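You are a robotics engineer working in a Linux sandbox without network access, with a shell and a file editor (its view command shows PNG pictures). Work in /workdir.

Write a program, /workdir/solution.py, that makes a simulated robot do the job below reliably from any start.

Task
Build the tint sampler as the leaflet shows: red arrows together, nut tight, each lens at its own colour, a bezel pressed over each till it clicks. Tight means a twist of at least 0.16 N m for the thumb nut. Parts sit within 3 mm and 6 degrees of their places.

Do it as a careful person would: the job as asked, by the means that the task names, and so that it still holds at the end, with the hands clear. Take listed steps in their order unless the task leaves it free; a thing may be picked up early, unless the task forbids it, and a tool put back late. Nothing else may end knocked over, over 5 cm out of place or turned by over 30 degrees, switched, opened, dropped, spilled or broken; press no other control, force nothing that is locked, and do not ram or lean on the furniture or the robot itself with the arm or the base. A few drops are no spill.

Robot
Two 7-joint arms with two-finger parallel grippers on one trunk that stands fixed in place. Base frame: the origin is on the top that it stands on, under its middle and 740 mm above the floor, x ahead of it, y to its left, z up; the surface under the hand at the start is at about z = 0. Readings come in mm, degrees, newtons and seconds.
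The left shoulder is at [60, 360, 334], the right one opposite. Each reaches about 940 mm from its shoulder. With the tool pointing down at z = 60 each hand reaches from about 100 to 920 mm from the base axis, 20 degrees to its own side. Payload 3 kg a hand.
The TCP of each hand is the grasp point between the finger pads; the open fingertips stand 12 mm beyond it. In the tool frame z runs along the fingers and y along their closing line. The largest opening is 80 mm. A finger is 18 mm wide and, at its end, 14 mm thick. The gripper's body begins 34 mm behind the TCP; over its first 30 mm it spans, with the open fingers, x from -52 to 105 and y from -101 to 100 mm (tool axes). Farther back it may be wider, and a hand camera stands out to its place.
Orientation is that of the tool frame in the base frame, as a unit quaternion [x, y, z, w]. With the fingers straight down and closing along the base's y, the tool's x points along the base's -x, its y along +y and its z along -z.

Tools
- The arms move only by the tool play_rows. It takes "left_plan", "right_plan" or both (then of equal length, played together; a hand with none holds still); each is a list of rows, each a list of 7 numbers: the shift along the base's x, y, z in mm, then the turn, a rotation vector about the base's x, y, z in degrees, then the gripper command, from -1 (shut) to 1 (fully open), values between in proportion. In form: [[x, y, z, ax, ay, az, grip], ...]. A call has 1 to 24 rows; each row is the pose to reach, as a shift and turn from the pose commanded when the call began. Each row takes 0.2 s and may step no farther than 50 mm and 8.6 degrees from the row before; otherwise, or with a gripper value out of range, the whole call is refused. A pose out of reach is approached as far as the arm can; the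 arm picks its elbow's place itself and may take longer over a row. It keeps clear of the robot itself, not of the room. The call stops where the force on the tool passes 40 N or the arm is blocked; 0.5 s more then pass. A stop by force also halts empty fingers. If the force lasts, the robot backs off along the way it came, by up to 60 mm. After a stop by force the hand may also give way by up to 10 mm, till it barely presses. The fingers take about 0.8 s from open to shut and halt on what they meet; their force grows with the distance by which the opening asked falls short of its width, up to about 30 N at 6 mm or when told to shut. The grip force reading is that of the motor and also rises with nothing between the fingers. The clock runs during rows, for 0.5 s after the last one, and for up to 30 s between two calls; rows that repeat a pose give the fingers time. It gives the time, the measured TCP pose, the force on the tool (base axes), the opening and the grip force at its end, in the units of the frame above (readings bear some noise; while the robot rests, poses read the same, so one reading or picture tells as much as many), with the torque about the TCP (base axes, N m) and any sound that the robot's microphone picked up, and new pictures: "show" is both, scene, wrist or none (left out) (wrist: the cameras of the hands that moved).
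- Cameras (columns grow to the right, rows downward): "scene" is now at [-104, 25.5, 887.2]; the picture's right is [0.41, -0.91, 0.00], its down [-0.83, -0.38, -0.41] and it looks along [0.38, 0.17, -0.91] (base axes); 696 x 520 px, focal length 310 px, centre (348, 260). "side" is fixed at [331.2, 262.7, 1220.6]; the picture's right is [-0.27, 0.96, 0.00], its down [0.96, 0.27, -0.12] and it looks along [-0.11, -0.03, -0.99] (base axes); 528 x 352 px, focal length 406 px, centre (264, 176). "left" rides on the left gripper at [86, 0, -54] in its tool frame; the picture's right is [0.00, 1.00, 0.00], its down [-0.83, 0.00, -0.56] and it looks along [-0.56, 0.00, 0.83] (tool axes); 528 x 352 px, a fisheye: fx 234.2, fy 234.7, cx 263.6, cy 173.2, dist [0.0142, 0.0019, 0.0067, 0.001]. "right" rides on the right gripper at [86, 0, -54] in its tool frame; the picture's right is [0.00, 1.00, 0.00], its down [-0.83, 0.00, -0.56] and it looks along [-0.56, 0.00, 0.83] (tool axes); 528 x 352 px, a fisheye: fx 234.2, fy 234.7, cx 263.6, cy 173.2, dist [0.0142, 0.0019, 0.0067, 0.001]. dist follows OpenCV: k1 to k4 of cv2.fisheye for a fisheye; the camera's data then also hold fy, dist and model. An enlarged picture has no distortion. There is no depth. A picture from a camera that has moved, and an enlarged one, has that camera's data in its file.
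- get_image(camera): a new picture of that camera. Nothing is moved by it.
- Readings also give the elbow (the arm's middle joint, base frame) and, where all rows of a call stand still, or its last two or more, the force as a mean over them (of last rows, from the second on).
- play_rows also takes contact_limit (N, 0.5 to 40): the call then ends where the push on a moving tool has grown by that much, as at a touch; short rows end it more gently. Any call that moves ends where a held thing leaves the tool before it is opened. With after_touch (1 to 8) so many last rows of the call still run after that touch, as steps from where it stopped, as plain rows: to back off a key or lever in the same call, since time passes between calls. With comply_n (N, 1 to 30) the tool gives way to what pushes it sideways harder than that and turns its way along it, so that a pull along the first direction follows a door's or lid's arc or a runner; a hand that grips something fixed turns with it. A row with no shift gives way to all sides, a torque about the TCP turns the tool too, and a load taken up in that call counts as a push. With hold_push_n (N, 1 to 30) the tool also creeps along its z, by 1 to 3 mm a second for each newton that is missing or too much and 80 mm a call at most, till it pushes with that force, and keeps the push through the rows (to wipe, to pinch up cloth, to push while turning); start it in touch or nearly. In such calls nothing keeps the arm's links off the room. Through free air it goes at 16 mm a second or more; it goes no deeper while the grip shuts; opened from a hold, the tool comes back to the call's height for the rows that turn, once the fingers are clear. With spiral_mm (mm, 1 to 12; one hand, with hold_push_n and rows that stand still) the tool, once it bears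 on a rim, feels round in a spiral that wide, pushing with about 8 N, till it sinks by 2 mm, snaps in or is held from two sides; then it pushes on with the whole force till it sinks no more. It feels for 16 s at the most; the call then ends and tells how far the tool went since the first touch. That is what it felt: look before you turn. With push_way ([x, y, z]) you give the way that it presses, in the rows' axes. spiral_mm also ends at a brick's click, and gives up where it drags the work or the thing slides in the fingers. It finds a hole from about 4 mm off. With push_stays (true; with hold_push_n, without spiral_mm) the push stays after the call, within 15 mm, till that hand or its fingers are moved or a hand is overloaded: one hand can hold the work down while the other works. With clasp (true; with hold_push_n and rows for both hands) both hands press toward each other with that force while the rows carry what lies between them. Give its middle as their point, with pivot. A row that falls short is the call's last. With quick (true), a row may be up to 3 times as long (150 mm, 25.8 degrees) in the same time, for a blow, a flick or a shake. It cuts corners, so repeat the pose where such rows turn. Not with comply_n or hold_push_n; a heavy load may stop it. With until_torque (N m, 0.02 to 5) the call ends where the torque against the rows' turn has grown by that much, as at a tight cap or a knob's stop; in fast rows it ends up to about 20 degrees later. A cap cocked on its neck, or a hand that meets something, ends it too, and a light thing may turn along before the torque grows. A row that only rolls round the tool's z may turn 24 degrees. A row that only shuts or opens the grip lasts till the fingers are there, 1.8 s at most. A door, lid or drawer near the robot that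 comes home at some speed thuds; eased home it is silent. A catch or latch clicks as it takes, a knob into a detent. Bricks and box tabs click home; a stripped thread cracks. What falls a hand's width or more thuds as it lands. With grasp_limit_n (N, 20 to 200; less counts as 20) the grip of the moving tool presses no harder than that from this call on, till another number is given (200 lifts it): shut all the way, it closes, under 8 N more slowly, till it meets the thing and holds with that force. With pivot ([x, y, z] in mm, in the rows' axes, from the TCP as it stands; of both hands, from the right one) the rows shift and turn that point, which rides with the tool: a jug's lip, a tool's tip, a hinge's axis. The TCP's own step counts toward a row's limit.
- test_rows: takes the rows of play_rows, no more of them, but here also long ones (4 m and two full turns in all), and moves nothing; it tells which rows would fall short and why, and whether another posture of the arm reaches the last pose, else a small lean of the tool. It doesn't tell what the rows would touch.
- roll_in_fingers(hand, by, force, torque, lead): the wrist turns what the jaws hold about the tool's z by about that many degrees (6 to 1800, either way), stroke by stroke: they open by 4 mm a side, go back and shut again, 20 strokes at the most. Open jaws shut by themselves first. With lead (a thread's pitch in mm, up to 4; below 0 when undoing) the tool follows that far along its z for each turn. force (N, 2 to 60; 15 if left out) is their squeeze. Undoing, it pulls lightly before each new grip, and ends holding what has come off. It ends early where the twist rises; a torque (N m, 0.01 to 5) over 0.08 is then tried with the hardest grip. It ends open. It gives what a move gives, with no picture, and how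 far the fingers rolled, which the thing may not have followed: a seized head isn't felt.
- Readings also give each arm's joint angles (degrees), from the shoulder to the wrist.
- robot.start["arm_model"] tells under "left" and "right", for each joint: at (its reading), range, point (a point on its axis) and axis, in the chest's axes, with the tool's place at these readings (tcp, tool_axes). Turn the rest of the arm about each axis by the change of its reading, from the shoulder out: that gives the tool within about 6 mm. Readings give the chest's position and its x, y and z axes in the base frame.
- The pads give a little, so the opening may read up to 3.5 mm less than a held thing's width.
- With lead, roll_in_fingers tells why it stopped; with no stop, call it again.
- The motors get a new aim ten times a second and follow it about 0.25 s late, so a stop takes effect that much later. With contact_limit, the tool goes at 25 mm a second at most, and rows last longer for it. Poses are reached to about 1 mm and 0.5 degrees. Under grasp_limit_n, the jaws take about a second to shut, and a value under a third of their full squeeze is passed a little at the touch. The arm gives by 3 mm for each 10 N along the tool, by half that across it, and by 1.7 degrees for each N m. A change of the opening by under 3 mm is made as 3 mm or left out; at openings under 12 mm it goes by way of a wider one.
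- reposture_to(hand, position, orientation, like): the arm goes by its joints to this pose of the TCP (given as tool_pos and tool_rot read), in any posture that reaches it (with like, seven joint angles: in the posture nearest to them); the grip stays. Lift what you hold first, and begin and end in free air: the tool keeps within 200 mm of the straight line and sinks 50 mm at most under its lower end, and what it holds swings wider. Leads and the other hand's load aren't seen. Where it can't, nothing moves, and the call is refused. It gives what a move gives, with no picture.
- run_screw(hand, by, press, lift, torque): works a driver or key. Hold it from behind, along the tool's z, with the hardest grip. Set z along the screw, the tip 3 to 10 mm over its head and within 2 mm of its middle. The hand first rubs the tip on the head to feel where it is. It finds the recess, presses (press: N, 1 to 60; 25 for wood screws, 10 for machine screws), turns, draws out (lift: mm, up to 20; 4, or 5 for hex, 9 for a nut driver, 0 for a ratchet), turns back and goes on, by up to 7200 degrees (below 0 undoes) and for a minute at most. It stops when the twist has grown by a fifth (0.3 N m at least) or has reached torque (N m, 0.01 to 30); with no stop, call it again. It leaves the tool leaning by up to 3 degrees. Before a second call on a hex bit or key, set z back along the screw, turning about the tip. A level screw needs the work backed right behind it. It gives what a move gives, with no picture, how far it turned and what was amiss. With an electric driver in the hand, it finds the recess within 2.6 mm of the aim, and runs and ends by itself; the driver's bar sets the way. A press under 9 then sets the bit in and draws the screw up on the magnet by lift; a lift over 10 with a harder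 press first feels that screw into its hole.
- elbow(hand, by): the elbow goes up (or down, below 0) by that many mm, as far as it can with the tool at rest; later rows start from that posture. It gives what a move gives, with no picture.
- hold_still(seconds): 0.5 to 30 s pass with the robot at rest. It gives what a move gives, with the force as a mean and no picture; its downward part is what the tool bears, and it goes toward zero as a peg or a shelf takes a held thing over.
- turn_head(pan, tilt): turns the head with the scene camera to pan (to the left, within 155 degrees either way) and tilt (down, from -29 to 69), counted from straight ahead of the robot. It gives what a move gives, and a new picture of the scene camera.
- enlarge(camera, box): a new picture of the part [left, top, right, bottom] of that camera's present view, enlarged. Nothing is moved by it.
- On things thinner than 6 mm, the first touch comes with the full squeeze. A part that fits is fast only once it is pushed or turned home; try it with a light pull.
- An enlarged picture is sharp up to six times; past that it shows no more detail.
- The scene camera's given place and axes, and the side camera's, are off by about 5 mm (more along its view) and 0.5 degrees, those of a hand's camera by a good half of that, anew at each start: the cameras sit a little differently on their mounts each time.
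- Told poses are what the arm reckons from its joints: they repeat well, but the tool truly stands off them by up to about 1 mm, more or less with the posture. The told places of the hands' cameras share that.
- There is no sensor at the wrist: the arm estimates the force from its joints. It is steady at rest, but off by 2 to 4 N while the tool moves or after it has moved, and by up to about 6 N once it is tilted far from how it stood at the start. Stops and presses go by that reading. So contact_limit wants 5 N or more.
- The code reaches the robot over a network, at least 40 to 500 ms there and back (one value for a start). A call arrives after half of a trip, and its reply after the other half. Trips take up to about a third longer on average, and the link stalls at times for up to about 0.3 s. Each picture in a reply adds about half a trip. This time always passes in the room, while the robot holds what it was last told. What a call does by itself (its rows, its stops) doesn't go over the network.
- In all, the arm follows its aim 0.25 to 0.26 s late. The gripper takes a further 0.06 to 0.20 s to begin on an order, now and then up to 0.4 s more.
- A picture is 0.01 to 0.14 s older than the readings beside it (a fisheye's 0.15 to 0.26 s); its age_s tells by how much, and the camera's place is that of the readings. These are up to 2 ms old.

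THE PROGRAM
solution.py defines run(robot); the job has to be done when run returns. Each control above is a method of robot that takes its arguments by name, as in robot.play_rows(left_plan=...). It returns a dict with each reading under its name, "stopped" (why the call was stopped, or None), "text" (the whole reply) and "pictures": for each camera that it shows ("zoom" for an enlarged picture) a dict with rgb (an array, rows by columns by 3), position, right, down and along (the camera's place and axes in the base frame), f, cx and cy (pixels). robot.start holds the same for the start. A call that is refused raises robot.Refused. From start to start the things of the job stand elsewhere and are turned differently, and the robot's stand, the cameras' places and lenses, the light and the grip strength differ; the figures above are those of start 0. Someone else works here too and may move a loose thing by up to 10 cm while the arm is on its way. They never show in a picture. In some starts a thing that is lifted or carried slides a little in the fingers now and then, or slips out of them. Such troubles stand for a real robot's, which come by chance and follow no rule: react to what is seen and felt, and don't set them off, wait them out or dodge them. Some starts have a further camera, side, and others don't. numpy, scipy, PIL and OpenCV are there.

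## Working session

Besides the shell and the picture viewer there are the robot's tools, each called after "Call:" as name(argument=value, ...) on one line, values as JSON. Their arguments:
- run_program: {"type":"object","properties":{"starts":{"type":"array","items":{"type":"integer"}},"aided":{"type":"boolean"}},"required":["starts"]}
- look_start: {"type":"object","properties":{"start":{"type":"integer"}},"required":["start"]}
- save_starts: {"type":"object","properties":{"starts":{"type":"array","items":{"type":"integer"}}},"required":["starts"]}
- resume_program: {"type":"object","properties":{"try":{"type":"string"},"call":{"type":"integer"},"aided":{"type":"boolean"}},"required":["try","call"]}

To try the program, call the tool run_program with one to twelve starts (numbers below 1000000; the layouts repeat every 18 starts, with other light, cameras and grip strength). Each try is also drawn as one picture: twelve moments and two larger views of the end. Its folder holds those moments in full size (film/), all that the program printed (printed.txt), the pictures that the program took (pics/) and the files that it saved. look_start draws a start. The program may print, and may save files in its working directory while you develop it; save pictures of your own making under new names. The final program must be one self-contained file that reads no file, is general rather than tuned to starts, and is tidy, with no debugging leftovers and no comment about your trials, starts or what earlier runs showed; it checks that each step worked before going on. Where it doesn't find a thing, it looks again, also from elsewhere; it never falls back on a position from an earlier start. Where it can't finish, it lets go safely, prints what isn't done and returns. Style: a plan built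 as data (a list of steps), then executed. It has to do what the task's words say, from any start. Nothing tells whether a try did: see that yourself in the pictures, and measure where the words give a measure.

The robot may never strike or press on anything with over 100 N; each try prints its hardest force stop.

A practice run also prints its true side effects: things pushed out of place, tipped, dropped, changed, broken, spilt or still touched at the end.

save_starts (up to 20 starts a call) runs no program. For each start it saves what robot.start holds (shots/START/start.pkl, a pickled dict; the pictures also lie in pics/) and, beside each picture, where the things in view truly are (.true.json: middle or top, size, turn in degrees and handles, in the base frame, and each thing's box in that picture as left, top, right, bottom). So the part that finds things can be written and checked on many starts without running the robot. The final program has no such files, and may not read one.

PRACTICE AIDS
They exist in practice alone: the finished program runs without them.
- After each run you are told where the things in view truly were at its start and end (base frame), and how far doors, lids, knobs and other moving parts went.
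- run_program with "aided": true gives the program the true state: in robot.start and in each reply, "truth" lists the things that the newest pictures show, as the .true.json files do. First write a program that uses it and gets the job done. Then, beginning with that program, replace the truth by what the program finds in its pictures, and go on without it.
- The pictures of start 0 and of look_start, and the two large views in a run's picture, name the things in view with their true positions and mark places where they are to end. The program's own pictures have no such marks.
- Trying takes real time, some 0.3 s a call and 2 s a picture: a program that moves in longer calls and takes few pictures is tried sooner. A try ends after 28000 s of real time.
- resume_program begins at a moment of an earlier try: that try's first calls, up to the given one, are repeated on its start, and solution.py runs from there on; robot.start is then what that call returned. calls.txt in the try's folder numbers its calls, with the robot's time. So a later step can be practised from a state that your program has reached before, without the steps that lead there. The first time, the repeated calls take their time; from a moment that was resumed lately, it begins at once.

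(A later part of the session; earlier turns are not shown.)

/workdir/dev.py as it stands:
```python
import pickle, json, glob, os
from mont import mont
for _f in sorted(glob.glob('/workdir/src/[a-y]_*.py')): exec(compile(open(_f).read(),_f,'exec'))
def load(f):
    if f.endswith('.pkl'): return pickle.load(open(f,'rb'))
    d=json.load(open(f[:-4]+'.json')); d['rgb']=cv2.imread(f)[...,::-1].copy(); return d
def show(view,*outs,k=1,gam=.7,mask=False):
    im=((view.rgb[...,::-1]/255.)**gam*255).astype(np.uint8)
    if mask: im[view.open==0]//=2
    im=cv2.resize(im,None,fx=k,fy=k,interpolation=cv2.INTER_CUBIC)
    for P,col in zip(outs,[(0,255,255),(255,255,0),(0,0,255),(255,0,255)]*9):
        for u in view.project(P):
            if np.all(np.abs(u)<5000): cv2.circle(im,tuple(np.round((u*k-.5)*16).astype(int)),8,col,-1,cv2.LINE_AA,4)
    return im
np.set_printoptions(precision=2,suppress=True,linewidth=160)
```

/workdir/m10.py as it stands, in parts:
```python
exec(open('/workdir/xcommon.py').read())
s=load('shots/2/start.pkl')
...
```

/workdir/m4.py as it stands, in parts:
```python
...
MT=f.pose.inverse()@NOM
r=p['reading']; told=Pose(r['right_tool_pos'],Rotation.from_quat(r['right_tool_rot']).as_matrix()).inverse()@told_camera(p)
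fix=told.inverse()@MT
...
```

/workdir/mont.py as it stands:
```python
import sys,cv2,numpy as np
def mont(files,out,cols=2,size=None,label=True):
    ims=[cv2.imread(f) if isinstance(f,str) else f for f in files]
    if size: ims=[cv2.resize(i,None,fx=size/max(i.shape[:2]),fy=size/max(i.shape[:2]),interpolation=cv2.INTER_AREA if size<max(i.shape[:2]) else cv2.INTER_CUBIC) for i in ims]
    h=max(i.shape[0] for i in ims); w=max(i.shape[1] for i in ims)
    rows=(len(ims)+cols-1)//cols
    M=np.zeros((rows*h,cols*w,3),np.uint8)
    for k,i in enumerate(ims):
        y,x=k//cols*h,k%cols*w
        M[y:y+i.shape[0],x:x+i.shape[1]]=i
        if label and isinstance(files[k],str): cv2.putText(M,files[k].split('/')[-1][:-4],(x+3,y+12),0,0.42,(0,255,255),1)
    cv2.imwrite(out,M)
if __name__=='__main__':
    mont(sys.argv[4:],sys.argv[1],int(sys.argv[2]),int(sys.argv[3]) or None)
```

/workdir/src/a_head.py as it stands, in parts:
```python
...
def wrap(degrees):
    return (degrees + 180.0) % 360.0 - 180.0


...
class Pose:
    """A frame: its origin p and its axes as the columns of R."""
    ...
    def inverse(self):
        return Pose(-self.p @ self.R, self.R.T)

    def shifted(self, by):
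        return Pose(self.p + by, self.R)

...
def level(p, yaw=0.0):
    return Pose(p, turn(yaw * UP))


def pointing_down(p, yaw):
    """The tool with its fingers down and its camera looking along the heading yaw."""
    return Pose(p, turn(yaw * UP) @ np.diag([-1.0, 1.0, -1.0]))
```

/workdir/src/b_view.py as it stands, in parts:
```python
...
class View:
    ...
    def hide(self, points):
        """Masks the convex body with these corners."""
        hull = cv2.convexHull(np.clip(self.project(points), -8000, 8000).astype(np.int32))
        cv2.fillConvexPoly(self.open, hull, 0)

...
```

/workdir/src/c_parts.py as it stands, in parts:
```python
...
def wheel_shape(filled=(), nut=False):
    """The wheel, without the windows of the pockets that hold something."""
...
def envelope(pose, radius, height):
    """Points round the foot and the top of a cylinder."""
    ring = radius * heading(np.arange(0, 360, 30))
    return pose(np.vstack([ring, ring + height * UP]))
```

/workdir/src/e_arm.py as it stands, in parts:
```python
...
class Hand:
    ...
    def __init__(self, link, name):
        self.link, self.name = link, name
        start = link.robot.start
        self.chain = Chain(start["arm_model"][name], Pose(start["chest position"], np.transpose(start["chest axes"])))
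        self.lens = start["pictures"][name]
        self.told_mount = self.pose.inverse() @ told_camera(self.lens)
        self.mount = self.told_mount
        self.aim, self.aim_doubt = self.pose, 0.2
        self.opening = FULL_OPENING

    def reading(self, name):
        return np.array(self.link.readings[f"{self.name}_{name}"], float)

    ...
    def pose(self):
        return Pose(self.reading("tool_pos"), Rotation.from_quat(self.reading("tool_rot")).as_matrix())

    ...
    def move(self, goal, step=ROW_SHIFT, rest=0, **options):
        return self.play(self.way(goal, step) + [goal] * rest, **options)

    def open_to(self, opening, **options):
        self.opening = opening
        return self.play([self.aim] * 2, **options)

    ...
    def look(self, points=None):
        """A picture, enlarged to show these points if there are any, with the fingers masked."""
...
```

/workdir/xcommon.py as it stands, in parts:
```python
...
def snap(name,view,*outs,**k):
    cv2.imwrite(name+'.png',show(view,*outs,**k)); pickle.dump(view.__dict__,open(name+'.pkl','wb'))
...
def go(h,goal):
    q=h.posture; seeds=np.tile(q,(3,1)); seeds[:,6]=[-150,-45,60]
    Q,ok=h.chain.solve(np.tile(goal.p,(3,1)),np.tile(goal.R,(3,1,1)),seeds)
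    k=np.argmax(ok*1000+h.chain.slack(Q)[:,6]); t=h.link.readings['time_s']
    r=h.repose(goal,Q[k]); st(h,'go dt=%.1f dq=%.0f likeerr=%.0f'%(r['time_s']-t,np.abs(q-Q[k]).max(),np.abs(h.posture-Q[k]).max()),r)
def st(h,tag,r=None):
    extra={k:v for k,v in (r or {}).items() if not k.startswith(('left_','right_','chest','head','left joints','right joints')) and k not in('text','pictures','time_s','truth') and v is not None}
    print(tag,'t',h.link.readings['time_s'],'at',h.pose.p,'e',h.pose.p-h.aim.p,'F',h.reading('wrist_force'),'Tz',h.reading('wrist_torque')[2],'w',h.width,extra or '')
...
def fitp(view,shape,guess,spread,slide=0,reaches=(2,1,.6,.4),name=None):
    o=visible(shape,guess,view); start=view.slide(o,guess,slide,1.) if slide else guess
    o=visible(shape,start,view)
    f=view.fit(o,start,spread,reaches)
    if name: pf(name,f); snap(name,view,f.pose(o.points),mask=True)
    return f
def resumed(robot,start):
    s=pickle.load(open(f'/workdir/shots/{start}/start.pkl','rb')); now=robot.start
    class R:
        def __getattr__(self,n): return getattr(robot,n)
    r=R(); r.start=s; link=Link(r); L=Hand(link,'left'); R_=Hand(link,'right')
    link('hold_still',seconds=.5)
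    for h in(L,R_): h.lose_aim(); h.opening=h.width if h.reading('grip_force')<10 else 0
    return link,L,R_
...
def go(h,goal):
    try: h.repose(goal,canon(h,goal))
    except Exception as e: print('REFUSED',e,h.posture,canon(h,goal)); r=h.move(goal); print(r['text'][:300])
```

```bash
cd /workdir/runs/011_start2; head -c 900 printed.txt; grep -n "REFUS" -A1 printed.txt | cut -c1-400; tail -22 calls.txt; python3 ../../mont.py ../../v/a.png 5 360 l3a.png l3b.png l3c.png l3d.png l3e.png l2a.png l2b.png l2c.png l2d.png l2e.png l1a.png l1b.png l1c.png l1d.png l1e.png l0a.png l0b.png l0c.png l0d.png l0e.png
```

```text
cal 0.97 [ 85.79   0.36 -53.32]
W [340.88 181.1   22.32] yaw 179.36 tilt [ 0.   -0.18] sup 0.94
W2 [340.95 180.25  22.6 ] yaw 179.38 tilt [ 0.04 -0.21] sup 0.88
touch t 257.3 at [440.8 179.9  37.9] e [0. 0. 0.] F [-0.9 -0.1  1.8] Tz -0.04 w 0.0  stopped in row 13 (right hand): the force on the tool changed by as much as
tip over plate 11.301575723219482
l3a [240.01 -10.74  20.49] yaw -0.00 tilt [0.01 0.01] sup 0.85
shut t 270.9 at [240.  -10.7  35. ] e [-0.01  0.04  0.21] F [0.  0.5 2.1] Tz 0.12 w 37.8  
l3b [415.73 147.82  55.  ] yaw -0.00 tilt [1.31 0.36] sup 0.77
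 held [ 0.03 -0.02 14.51] [-0.59  0.15 14.15]
l3c [340.54 179.19  23.18] yaw 179.44 tilt [ 0.03 -0.2 ] sup 0.70
  pre t 278.0 err(tool) [-0.08 -0.02  5.92] F [-0.6 -0.2  0.7] 37.8  None
  ins t 281.6 err(tool) [-0.04  0.84  0.72] F [-3.2  1.9  3.8] 37.8  None
l2a [ 301.85 -225.93   20.96] yaw -0.00 tilt [ 0.01 -0.01] sup 0.87192 345.5 s enlarge
193 347.1 s play_rows
194 348.4 s play_rows
195 348.8 s enlarge
196 350.1 s play_rows
197 351.3 s play_rows
198 355.7 s reposture_to
199 357.3 s play_rows
200 357.6 s enlarge
201 359.4 s play_rows
202 361.0 s play_rows
203 362.1 s play_rows
204 364.1 s reposture_to
205 365.7 s play_rows
206 365.9 s enlarge
207 367.8 s play_rows
208 371.4 s play_rows
209 371.6 s enlarge
210 372.9 s play_rows
211 374.2 s play_rows
212 374.5 s enlarge
213 375.8 s play_rows
```

View /workdir/v/a.png

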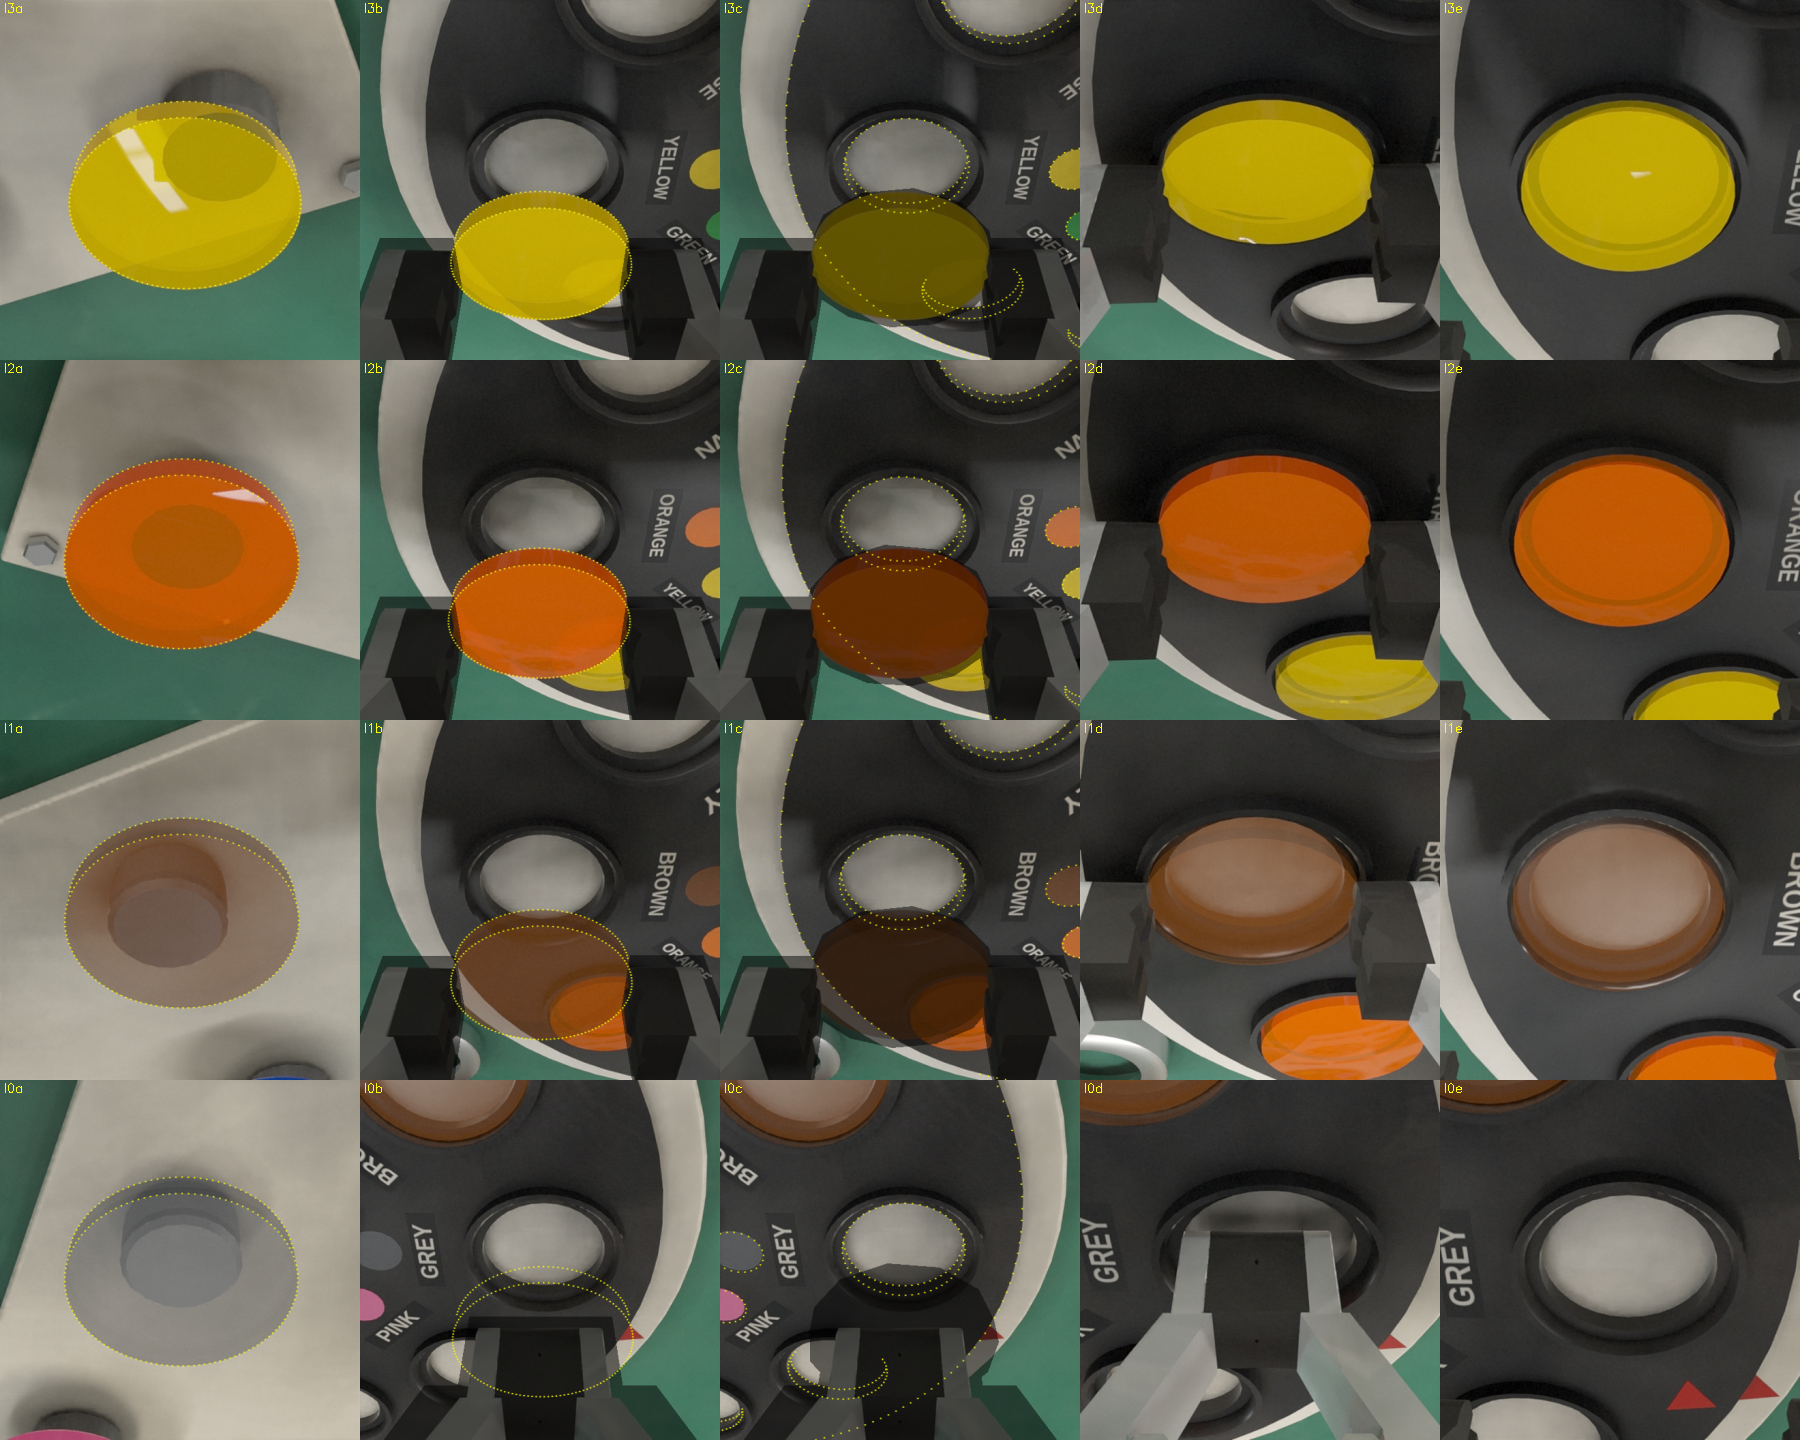

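View /workdir/runs/011_start2/film.png

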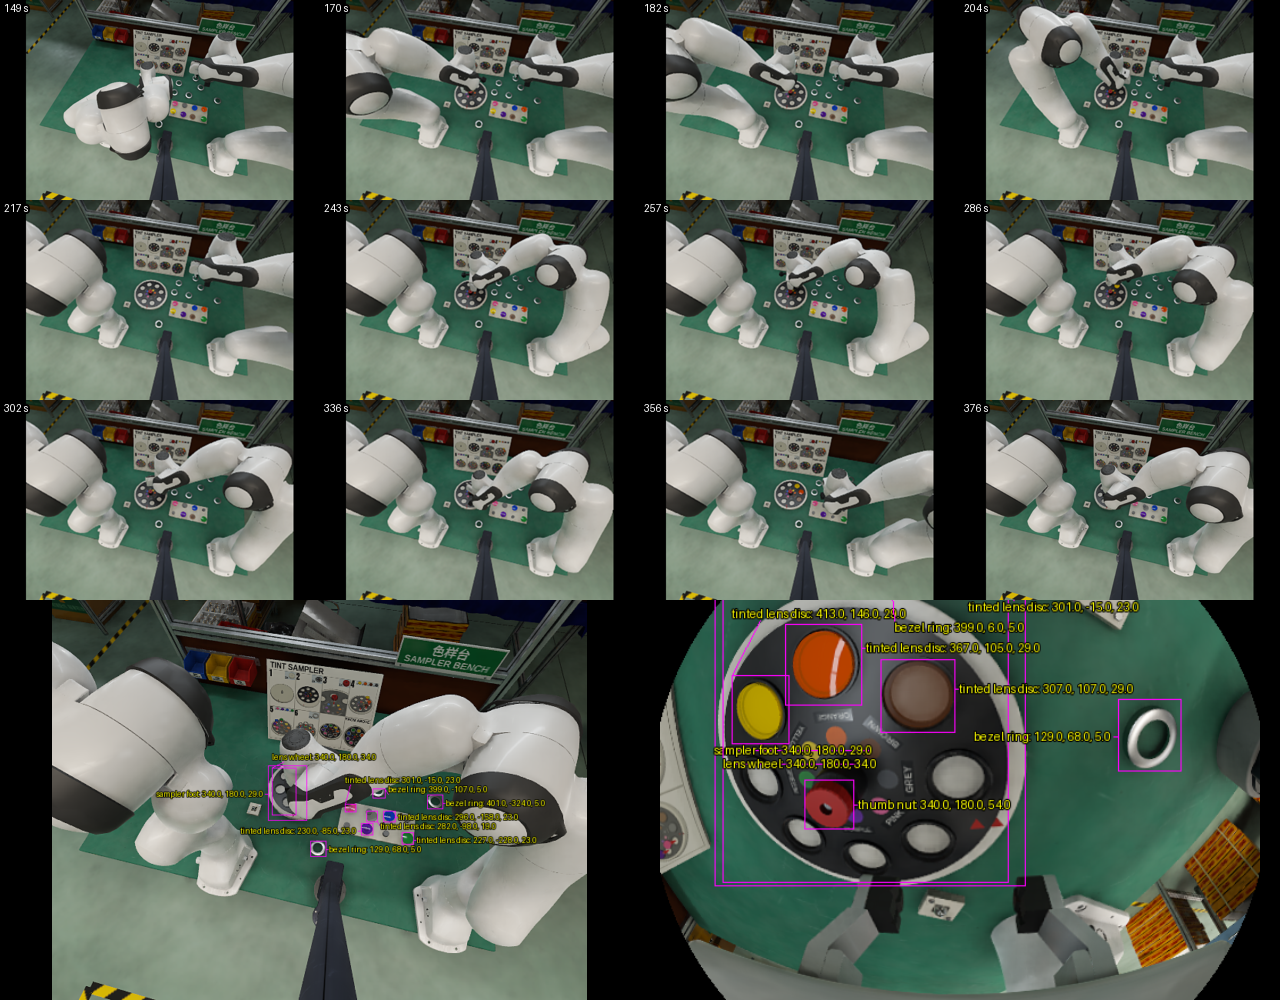

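```bash
cd /workdir; cat > solution.py <<'EOF'
exec(open('/workdir/xcommon.py').read())
def run(robot):
    print({k:v for k,v in robot.start.items() if k not in('pictures','text','arm_model') and not k.startswith('left')})
    link,L,R=resumed(robot,2); h=R
    h.aim=pointing_down(h.pose.p,h.pose.yaw+180)
    snap('a',h.look(envelope(h.pose.shifted(-15*UP),50,8)))
    r=h.move(h.aim.shifted(80*UP)); print(r['text'][r['text'].index('right_tool_pos'):].replace('\n',' '))
EOF
```

```text
(no output)
```

Call:
resume_program(try="011_start2", call=202)

```text
start 2: the program ran to its end; ended at 364 s after 3 calls; force stops 0; side effects: none; picture: runs/012_start2/film.png
truly, at the start (base frame, mm): sampler foot middle [340.0, 180.0, 29.0], turned -90.0 degrees; lens wheel middle [403.0, 507.0, 12.0], turned 179.0 degrees; tinted lens disc middle [300.0, -85.0, 23.0], turned -90.0 degrees; tinted lens disc middle [227.0, -151.0, 23.0], turned -88.0 degrees; tinted lens disc middle [301.0, -226.0, 23.0], turned -88.0 degrees; tinted lens disc middle [238.0, -11.0, 23.0], turned -113.0 degrees; tinted lens disc middle [227.0, -228.0, 23.0], turned -94.0 degrees; tinted lens disc middle [296.0, -158.0, 23.0], turned -81.0 degrees; tinted lens disc middle [230.0, -85.0, 23.0], turned -99.0 degrees; tinted lens disc middle [300.0, -15.0, 23.0], turned -90.0 degrees; thumb nut middle [455.0, 336.0, 8.0], turned -85.0 degrees; bezel ring middle [399.0, 6.0, 5.0], turned -5.0 degrees; bezel ring middle [129.0, 68.0, 5.0], turned -114.0 degrees; bezel ring middle [401.0, -324.0, 5.0], turned 94.0 degrees; bezel ring middle [399.0, -107.0, 5.0], turned 165.0 degrees; bezel ring middle [490.0, -15.0, 5.0], turned 155.0 degrees
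truly, at the end (base frame, mm): sampler foot middle [340.0, 180.0, 29.0], turned -90.0 degrees; lens wheel middle [340.0, 180.0, 34.0], turned -92.0 degrees; tinted lens disc middle [295.0, -89.0, 23.0], turned -80.0 degrees; tinted lens disc middle [306.0, 107.0, 29.0], turned -87.0 degrees; tinted lens disc middle [367.0, 105.0, 29.0], turned -89.0 degrees; tinted lens disc middle [412.0, 147.0, 29.0], turned -113.0 degrees; tinted lens disc middle [227.0, -228.0, 23.0], turned -94.0 degrees; tinted lens disc middle [296.0, -158.0, 23.0], turned -81.0 degrees; tinted lens disc middle [230.0, -85.0, 23.0], turned -99.0 degrees; tinted lens disc middle [301.0, -15.0, 23.0], turned -91.0 degrees; thumb nut middle [340.0, 180.0, 54.0], turned -101.0 degrees; bezel ring middle [399.0, 6.0, 5.0], turned -5.0 degrees; bezel ring middle [129.0, 68.0, 5.0], turned -114.0 degrees; bezel ring middle [399.0, -107.0, 5.0], turned 165.0 degrees; bezel ring middle [490.0, -15.0, 5.0], turned 155.0 degrees; bezel ring middle [488.0, -191.0, 5.0], turned 6.0 degrees
{'stopped': None, 'time_s': 361.0, 'right_tool_pos': [301.5, -85.1, 36.0], 'right_tool_rot': [0.826, -0.564, 0.001, 0.001], 'right_wrist_force': [0.6, 0.2, 1.0], 'right_mean force': [0.64, 0.22, 0.95], 'right_wrist_torque': [0.02, -0.08, 0.08], 'right_width': 37.8, 'right_grip_force': 40.6, 'right_joint angles': [49.2, 14.9, -0.4, 159.8, 0.0, 5.3, -62.5], 'right_elbow': [166.1, -238.0, 618.0], "right joints allow a turn about the tool's z of": [230.0, -190.0], 'chest position': [0.1, 0.1, 333.9], 'chest axes': [[1.0, 0.0, 0.0], [0.0, 1.0, 0.0], [0.0, 0.0, 1.0]], 'head pan, tilt': [12.6, 64.7]}
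right_tool_pos: [301.6, -85.7, 84.8] right_tool_rot: [0.826, -0.564, 0.001, 0.001] right_wrist_force: [-0.7, -0.2, -0.8] right_wrist_torque: [0.08, -0.13, 0.0] right_width: 0.0 right_grip_force: 30.8 right_joint angles: [48.8, 3.8, -0.2, 161.9, -0.4, 14.3, -62.3] right_elbow: [128.0, -281.8, 644.0] right joints allow a turn about the tool's z of: [180.0, -150.0] chest position: [0.1, 0.1, 333.9] chest axes: [[1.0, 0.0, 0.0], [0.0, 1.0, 0.0], [0.0, 0.0, 1.0]] head pan, tilt: [12.6, 64.7] stopped in row 2 (right hand): the held thing left the tool; the commanded pose is now the measured one
```

```bash
cd /workdir; cat > solution.py <<'EOF'
exec(open('/workdir/xcommon.py').read())
LENS={7:(300,-15),0:(300,-85),5:(296,-158),2:(301,-226),3:(238,-11),6:(230,-85),1:(227,-151),4:(227,-228)}
BEZ=[(399,6),(401,-324),(399,-107),(490,-15),(488,-191)]
def run(robot):
    link,L,R=resumed(robot,2); h=R; h.aim=pointing_down(h.pose.p,h.pose.yaw+180)
    mr=pickle.load(open('/workdir/runs/010_start2/mounts.pkl','rb'))[1]; h.mount=Pose([85.79,.36,-53.32],mr['R'])
    W=level([340.3,180,23],178.7); done=[3,2,1]
    def rep(tag,r): 
        e=(h.pose(held.p)-P); print(' ',tag,'t',r['time_s'],'err',e@h.aim.R*[1,1,-1],'F',h.reading('wrist_force'),h.width,(r['stopped'] or '')[29:70],[(k,r[k]) for k in r if 'sound' in k or 'stops' in k or 'hear' in k])
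    for k,off in ((0,(0,0)),(7,(1.5,0)),(6,(0,-1.2)),(5,(-1,0)),(4,(0,.6))):
        yaw=wrap(W.yaw+POCKET_ANGLES[k]+90); yaw=yaw if abs(wrap(yaw-60))<90 else wrap(yaw+180)
        lens=level([*LENS[k],20.7]); h.opening=54
        if k: go(h,pointing_down(lens.p+100*UP,yaw))
        h.move(pointing_down(lens.p+45*UP,yaw),rest=2)
        lens=fitp(h.look(envelope(lens,30,6)),SHAPES['lens'],lens,[3,3,.7,.1,.1,.1],4,name=f'l{k}a').pose
        h.move(pointing_down(lens.p+12.3*UP,yaw),10,rest=1); h.open_to(0); held=h.pose.inverse()@lens
        r=h.move(h.aim.shifted(80*UP)); P=W(POCKETS[k])
        if r['stopped']: print(r['stopped']); return
        go(h,pointing_down(P+90*UP,yaw)); h.move(level(P+30*UP,lens.yaw)@held.inverse(),rest=2)
        v=h.look(np.vstack([envelope(level(P),45,5),envelope(h.pose@held,24,6)]))
        f=fitp(v,SHAPES['lens'],v.tool@held,[1.5,1.5,.7,1,1,.1],name=f'l{k}b'); print(' held',held.p,(v.tool.inverse()@f.pose).p); held=v.tool.inverse()@f.pose
        v.hide(envelope(f.pose,21,6))
        W=fitp(v,wheel_shape(done,True),W,[1.5,1.5,.7,.1,.1,.3]).pose; P=W(POCKETS[k])
        t=P+h.aim.R@[*off,0]
        at=lambda z: Pose(t+z*UP-h.aim.R@held.p,h.aim.R)
        rep('pre',h.move(at(6),8,rest=1))
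        r=h.move(at(1),.5,contact_limit=6); rep('ins',r)
        h.open_to(46); h.move(h.aim.shifted(35*UP),rest=2); snap(f'l{k}e',h.look(envelope(level(P),32,8))); h.move(h.aim.shifted(50*UP)); done.append(k)
    for b,(k,off) in zip(BEZ,((3,(0,0)),(2,(1,0)),(1,(0,1.2)))):
        yaw=wrap(W.yaw+POCKET_ANGLES[k]+90); yaw=yaw if abs(wrap(yaw-60))<90 else wrap(yaw+180)
        bz=level([*b,.7]); h.opening=68
        go(h,pointing_down(bz.p+110*UP,yaw)); h.move(pointing_down(bz.p+50*UP,yaw),rest=2)
        bz=fitp(h.look(envelope(bz,36,9)),SHAPES['bezel'],bz,[3,3,.7,.1,.1,.1],4,name=f'b{k}a').pose
        h.move(pointing_down(bz.p+14.3*UP,yaw),10,rest=1); h.open_to(0); held=h.pose.inverse()@bz
        r=h.move(h.aim.shifted(100*UP)); P=W(POCKETS[k])
        if r['stopped']: print(r['stopped']); return
        go(h,pointing_down(P+90*UP,yaw)); h.move(level(P+36*UP,bz.yaw)@held.inverse(),rest=2)
        v=h.look(np.vstack([envelope(level(P),50,5),envelope(h.pose@held,30,9)]))
        f=fitp(v,SHAPES['bezel'],v.tool@held,[1.5,1.5,.7,1,1,.1],name=f'b{k}b'); print(' held',held.p,(v.tool.inverse()@f.pose).p); held=v.tool.inverse()@f.pose
        v.hide(envelope(f.pose,27.5,9))
        W=fitp(v,wheel_shape(done,True),W,[1.5,1.5,.7,.1,.1,.3],name=f'b{k}c').pose; P=W(POCKETS[k])
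        t=P+h.aim.R@[*off,0]
        at=lambda z: Pose(t+z*UP-h.aim.R@held.p,h.aim.R)
        rep('pre',h.move(at(8),8,rest=1))
        for z in (4,2,0,-2,-4,-6,-8):
            r=h.move(at(z),1); rep(f'z{z}',r)
            if r['stopped']: break
        print(r['text'][r['text'].index('head pan'):].replace('\n',' '))
        h.move(at(0),3); h.open_to(62); h.move(h.aim.shifted(40*UP),rest=2); snap(f'b{k}e',h.look(envelope(level(P),36,8))); h.move(h.aim.shifted(50*UP))
EOF
```

```text
(no output)
```

Call:
resume_program(try="011_start2", call=200)

```text
start 2: the program ran to its end; ended at 564 s after 141 calls; force stops 0; side effects: none; picture: runs/013_start2/film.png
truly, at the start (base frame, mm): sampler foot middle [340.0, 180.0, 29.0], turned -90.0 degrees; lens wheel middle [403.0, 507.0, 12.0], turned 179.0 degrees; tinted lens disc middle [300.0, -85.0, 23.0], turned -90.0 degrees; tinted lens disc middle [227.0, -151.0, 23.0], turned -88.0 degrees; tinted lens disc middle [301.0, -226.0, 23.0], turned -88.0 degrees; tinted lens disc middle [238.0, -11.0, 23.0], turned -113.0 degrees; tinted lens disc middle [227.0, -228.0, 23.0], turned -94.0 degrees; tinted lens disc middle [296.0, -158.0, 23.0], turned -81.0 degrees; tinted lens disc middle [230.0, -85.0, 23.0], turned -99.0 degrees; tinted lens disc middle [300.0, -15.0, 23.0], turned -90.0 degrees; thumb nut middle [455.0, 336.0, 8.0], turned -85.0 degrees; bezel ring middle [399.0, 6.0, 5.0], turned -5.0 degrees; bezel ring middle [129.0, 68.0, 5.0], turned -114.0 degrees; bezel ring middle [401.0, -324.0, 5.0], turned 94.0 degrees; bezel ring middle [399.0, -107.0, 5.0], turned 165.0 degrees; bezel ring middle [490.0, -15.0, 5.0], turned 155.0 degrees
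truly, at the end (base frame, mm): sampler foot middle [340.0, 180.0, 29.0], turned -90.0 degrees; lens wheel middle [340.0, 180.0, 34.0], turned -93.0 degrees; tinted lens disc middle [264.0, 153.0, 29.0], turned -91.0 degrees; tinted lens disc middle [306.0, 108.0, 29.0], turned -87.0 degrees; tinted lens disc middle [367.0, 105.0, 29.0], turned -89.0 degrees; tinted lens disc middle [412.0, 146.0, 29.0], turned -114.0 degrees; tinted lens disc middle [227.0, -228.0, 23.0], turned -94.0 degrees; tinted lens disc middle [374.0, 252.0, 29.0], turned -83.0 degrees; tinted lens disc middle [313.0, 256.0, 29.0], turned -102.0 degrees; tinted lens disc middle [269.0, 211.0, 31.0], turned -91.0 degrees; thumb nut middle [340.0, 180.0, 54.0], turned -101.0 degrees; bezel ring middle [412.0, 146.0, 31.0], turned -6.0 degrees; bezel ring middle [129.0, 68.0, 5.0], turned -114.0 degrees; bezel ring middle [367.0, 105.0, 32.0], turned 91.0 degrees; bezel ring middle [307.0, 111.0, 33.0], turned 165.0 degrees; bezel ring middle [490.0, -15.0, 5.0], turned 155.0 degrees
('stops so far', 1)]
  z2 t 491.6 err [-0.27  0.42  2.91] F [ 0.4 -0.7  2.2] 51.1  [('stops so far', 1)]
  z0 t 492.8 err [-0.03  0.62  1.01] F [-1.5  2.1  2.9] 51.1  [('stops so far', 1)]
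  z-2 t 494.0 err [-0.12  0.66  0.71] F [-2.5  0.6  7.2] 51.1  [('stops so far', 1)]
  z-4 t 495.2 err [-0.28  0.6   0.71] F [-3.2 -0.2  9.5] 51.1  [('stops so far', 1)]
  z-6 t 496.6 err [-0.28  0.6   0.61] F [-4.7 -2.5 13.9] 51.1  [('stops so far', 1)]
  z-8 t 497.8 err [-0.32  0.73 -0.59] F [-5.7 -3.7 17.4] 51.1  [('heard', 'snap'), ('stops so far', 1)]
head pan, tilt: [12.6, 64.7] heard: snap stops so far: 1
b2a [ 401.31 -323.82    0.54] yaw 0.00 tilt [ 0.05 -0.03] sup 0.94
b2b [368.42 103.75  63.73] yaw -0.16 tilt [ 0.3  -0.03] sup 0.76
 held [ 0.26  0.28 14.76] [ 0.13 -0.08 14.45]
b2c [340.27 179.33  22.58] yaw 178.09 tilt [0.02 0.01] sup 0.77
  pre t 519.6 err [ 0.9  -0.07  8.17] F [-1.5  0.3  0.6] 50.7  [('stops so far', 1)]
  z4 t 521.2 err [ 0.96 -0.16  4.07] F [0.  0.2 2. ] 50.7  [('stops so far', 1)]
  z2 t 522.3 err [0.63 0.18 2.47] F [0.8 0.5 1.8] 50.7  [('stops so far', 1)]
  z0 t 523.5 err [0.6  0.24 2.27] F [ 0.  -1.3  5.6] 50.7  [('stops so far', 1)]
  z-2 t 524.6 err [0.6  0.27 2.27] F [-1.9 -1.2 10.2] 50.7  [('stops so far', 1)]
  z-4 t 525.8 err [0.6  0.27 2.27] F [-2.8 -2.9 14.9] 50.7  [('stops so far', 1)]
  z-6 t 527.0 err [0.47 0.33 2.27] F [-4.5 -4.8 19.8] 50.7  [('stops so far', 1)]
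  z-8 t 528.2 err [0.32 0.35 2.27] F [-5.  -6.4 24.1] 50.7  [('stops so far', 1)]
head pan, tilt: [12.6, 64.7] stops so far: 1
b1a [ 399.79 -107.01    0.51] yaw 0.00 tilt [ 0.05 -0.04] sup 0.95
b1b [307.12 107.48  62.54] yaw 0.13 tilt [0.21 0.13] sup 0.87
 held [-0.11  0.34 14.19] [-0.23 -0.05 14.08]
b1c [340.12 180.42  22.5 ] yaw 178.10 tilt [0.03 0.01] sup 0.74
  pre t 549.0 err [0.16 1.48 7.8 ] F [-1.1  0.   1. ] 51.5  [('stops so far', 1)]
  z4 t 550.6 err [0.07 1.54 4.  ] F [-0.2 -0.8  0.7] 51.5  [('stops so far', 1)]
  z2 t 551.8 err [-0.11  1.63  3.5 ] F [-0.7 -0.8  4.7] 51.5  [('stops so far', 1)]
  z0 t 553.0 err [-0.13  1.83  3.5 ] F [-1.2 -1.6  7.7] 51.5  [('stops so far', 1)]
  z-2 t 554.2 err [-0.12  1.85  3.5 ] F [-0.4 -0.4 11.5] 51.5  [('stops so far', 1)]
  z-4 t 555.4 err [-0.17  1.99  3.5 ] F [-1.3 -1.9 16.2] 51.5  [('stops so far', 1)]
  z-6 t 556.5 err [-0.18  1.96  3.5 ] F [-2.  -3.7 20.9] 51.5  [('stops so far', 1)]
  z-8 t 557.7 err [-0.07  2.11  3.2 ] F [-2.8 -5.3 26.3] 51.1  [('stops so far', 1)]
head pan, tilt: [12.6, 64.7] stops so far: 1
```

```bash
cd /workdir/runs/013_start2; head -n 42 printed.txt | sed "s/\[('stops so far', 1)\]//" | cut -c1-330; python3 ../../mont.py ../../v/a.png 5 360 l0e.png l7e.png l6e.png l5e.png l4e.png b3a.png b3b.png b3c.png b3e.png l0b.png b2a.png b2b.png b2c.png b2e.png l7b.png b1a.png b1b.png b1c.png b1e.png l4b.png
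```

```text
l0a [301.65 -85.44  21.32] yaw -0.00 tilt [0.02 0.  ] sup 0.97
l0b [268.79 148.18  57.26] yaw -0.08 tilt [ 0.29 -1.37] sup 0.27
 held [ 0.35 -0.01 12.78] [ 1.52 -0.23 13.04]
  pre t 370.9 err [0.46 0.53 5.87] F [-0.1  0.1  0.8] 37.8  []
  ins t 373.7 err [0.14 0.52 2.07] F [-1.1 -1.5  2.8] 37.8  []
l7a [302.46 -15.32  21.22] yaw -0.00 tilt [ 0.02 -0.01] sup 0.96
l7b [269.07 211.89  56.84] yaw -0.05 tilt [ 0.73 -0.1 ] sup 0.97
 held [ 0.12 -0.11 12.38] [-0.74  0.09 12.13]
  pre t 392.7 err [ 1.54 -0.34  6.35] F [0.  0.9 0.1] 37.8  []
  ins t 395.3 err [ 1.48 -0.29  4.15] F [-0.3  0.8  0.9] 37.8 : the force on the tool changed by as muc []
l6a [230.96 -85.38  20.84] yaw 0.00 tilt [ 0.03 -0.01] sup 0.95
l6b [313.12 254.86  57.59] yaw -0.07 tilt [0.2  0.14] sup 0.96
 held [-0.25  0.05 12.55] [-0.55 -0.16 12.2 ]
  pre t 415.6 err [ 0.29 -1.43  6.29] F [-0.5  1.  -0.7] 38.2  []
  ins t 418.4 err [ 0.06 -0.57  2.59] F [0.2 0.4 3.9] 38.2  []
l5a [ 297.39 -158.     21.  ] yaw -0.00 tilt [ 0.   -0.03] sup 0.97
l5b [374.71 253.48  56.79] yaw 0.07 tilt [-0.09 -0.01] sup 0.92
 held [-0.16  0.15 12.2 ] [-0.28 -0.17 12.14]
  pre t 439.5 err [-0.75  0.12  6.2 ] F [-0.2 -0.1  0.3] 37.8  []
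  ins t 442.8 err [-0.66 -0.15  2.5 ] F [-0.7 -0.7  0.7] 37.8 ): the force on the tool changed by as mu []
l4a [ 228.41 -228.24   21.42] yaw 0.00 tilt [ 0.02 -0.01] sup 0.93
l4b [417.98 206.78  56.73] yaw -0.11 tilt [-0.25  0.03] sup 0.16
 held [ 0.63 -1.06 44.38] [ 0.83 -0.83 44.51]
  pre t 466.4 err [-0.65  0.6   6.12] F [-0.3  0.   0.2] 0.0  
  ins t 469.1 err [-0.63  0.53  1.42] F [ 0.4  0.8 -0.2] 0.0  
b3a [400.27   4.93   0.63] yaw 0.00 tilt [0.03 0.  ] sup 0.95
b3b [415.98 145.7   62.95] yaw -0.03 tilt [ 0.13 -0.09] sup 0.90
 held [ 0.05  0.01 14.47] [-1.09 -0.12 14.64]
b3c [340.35 179.28  22.96] yaw 178.10 tilt [0.02 0.02] sup 0.87
  pre t 488.8 err [-0.5   0.39  8.11] F [-0.4  0.4  1.4] 51.1  
  z4 t 490.5 err [0.01 0.39 3.41] F [-0.1 -0.8  0.8] 51.1  
  z2 t 491.6 err [-0.27  0.42  2.91] F [ 0.4 -0.7  2.2] 51.1  
  z0 t 492.8 err [-0.03  0.62  1.01] F [-1.5  2.1  2.9] 51.1  
  z-2 t 494.0 err [-0.12  0.66  0.71] F [-2.5  0.6  7.2] 51.1  
  z-4 t 495.2 err [-0.28  0.6   0.71] F [-3.2 -0.2  9.5] 51.1  
  z-6 t 496.6 err [-0.28  0.6   0.61] F [-4.7 -2.5 13.9] 51.1  
  z-8 t 497.8 err [-0.32  0.73 -0.59] F [-5.7 -3.7 17.4] 51.1  [('heard', 'snap'), ('stops so far', 1)]
head pan, tilt: [12.6, 64.7] heard: snap stops so far: 1
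b2a [ 401.31 -323.82    0.54] yaw 0.00 tilt [ 0.05 -0.03] sup 0.94
b2b [368.42 103.75  63.73] yaw -0.16 tilt [ 0.3  -0.03] sup 0.76
 held [ 0.26  0.28 14.76] [ 0.13 -0.08 14.45]
b2c [340.27 179.33  22.58] yaw 178.09 tilt [0.02 0.01] sup 0.77
```

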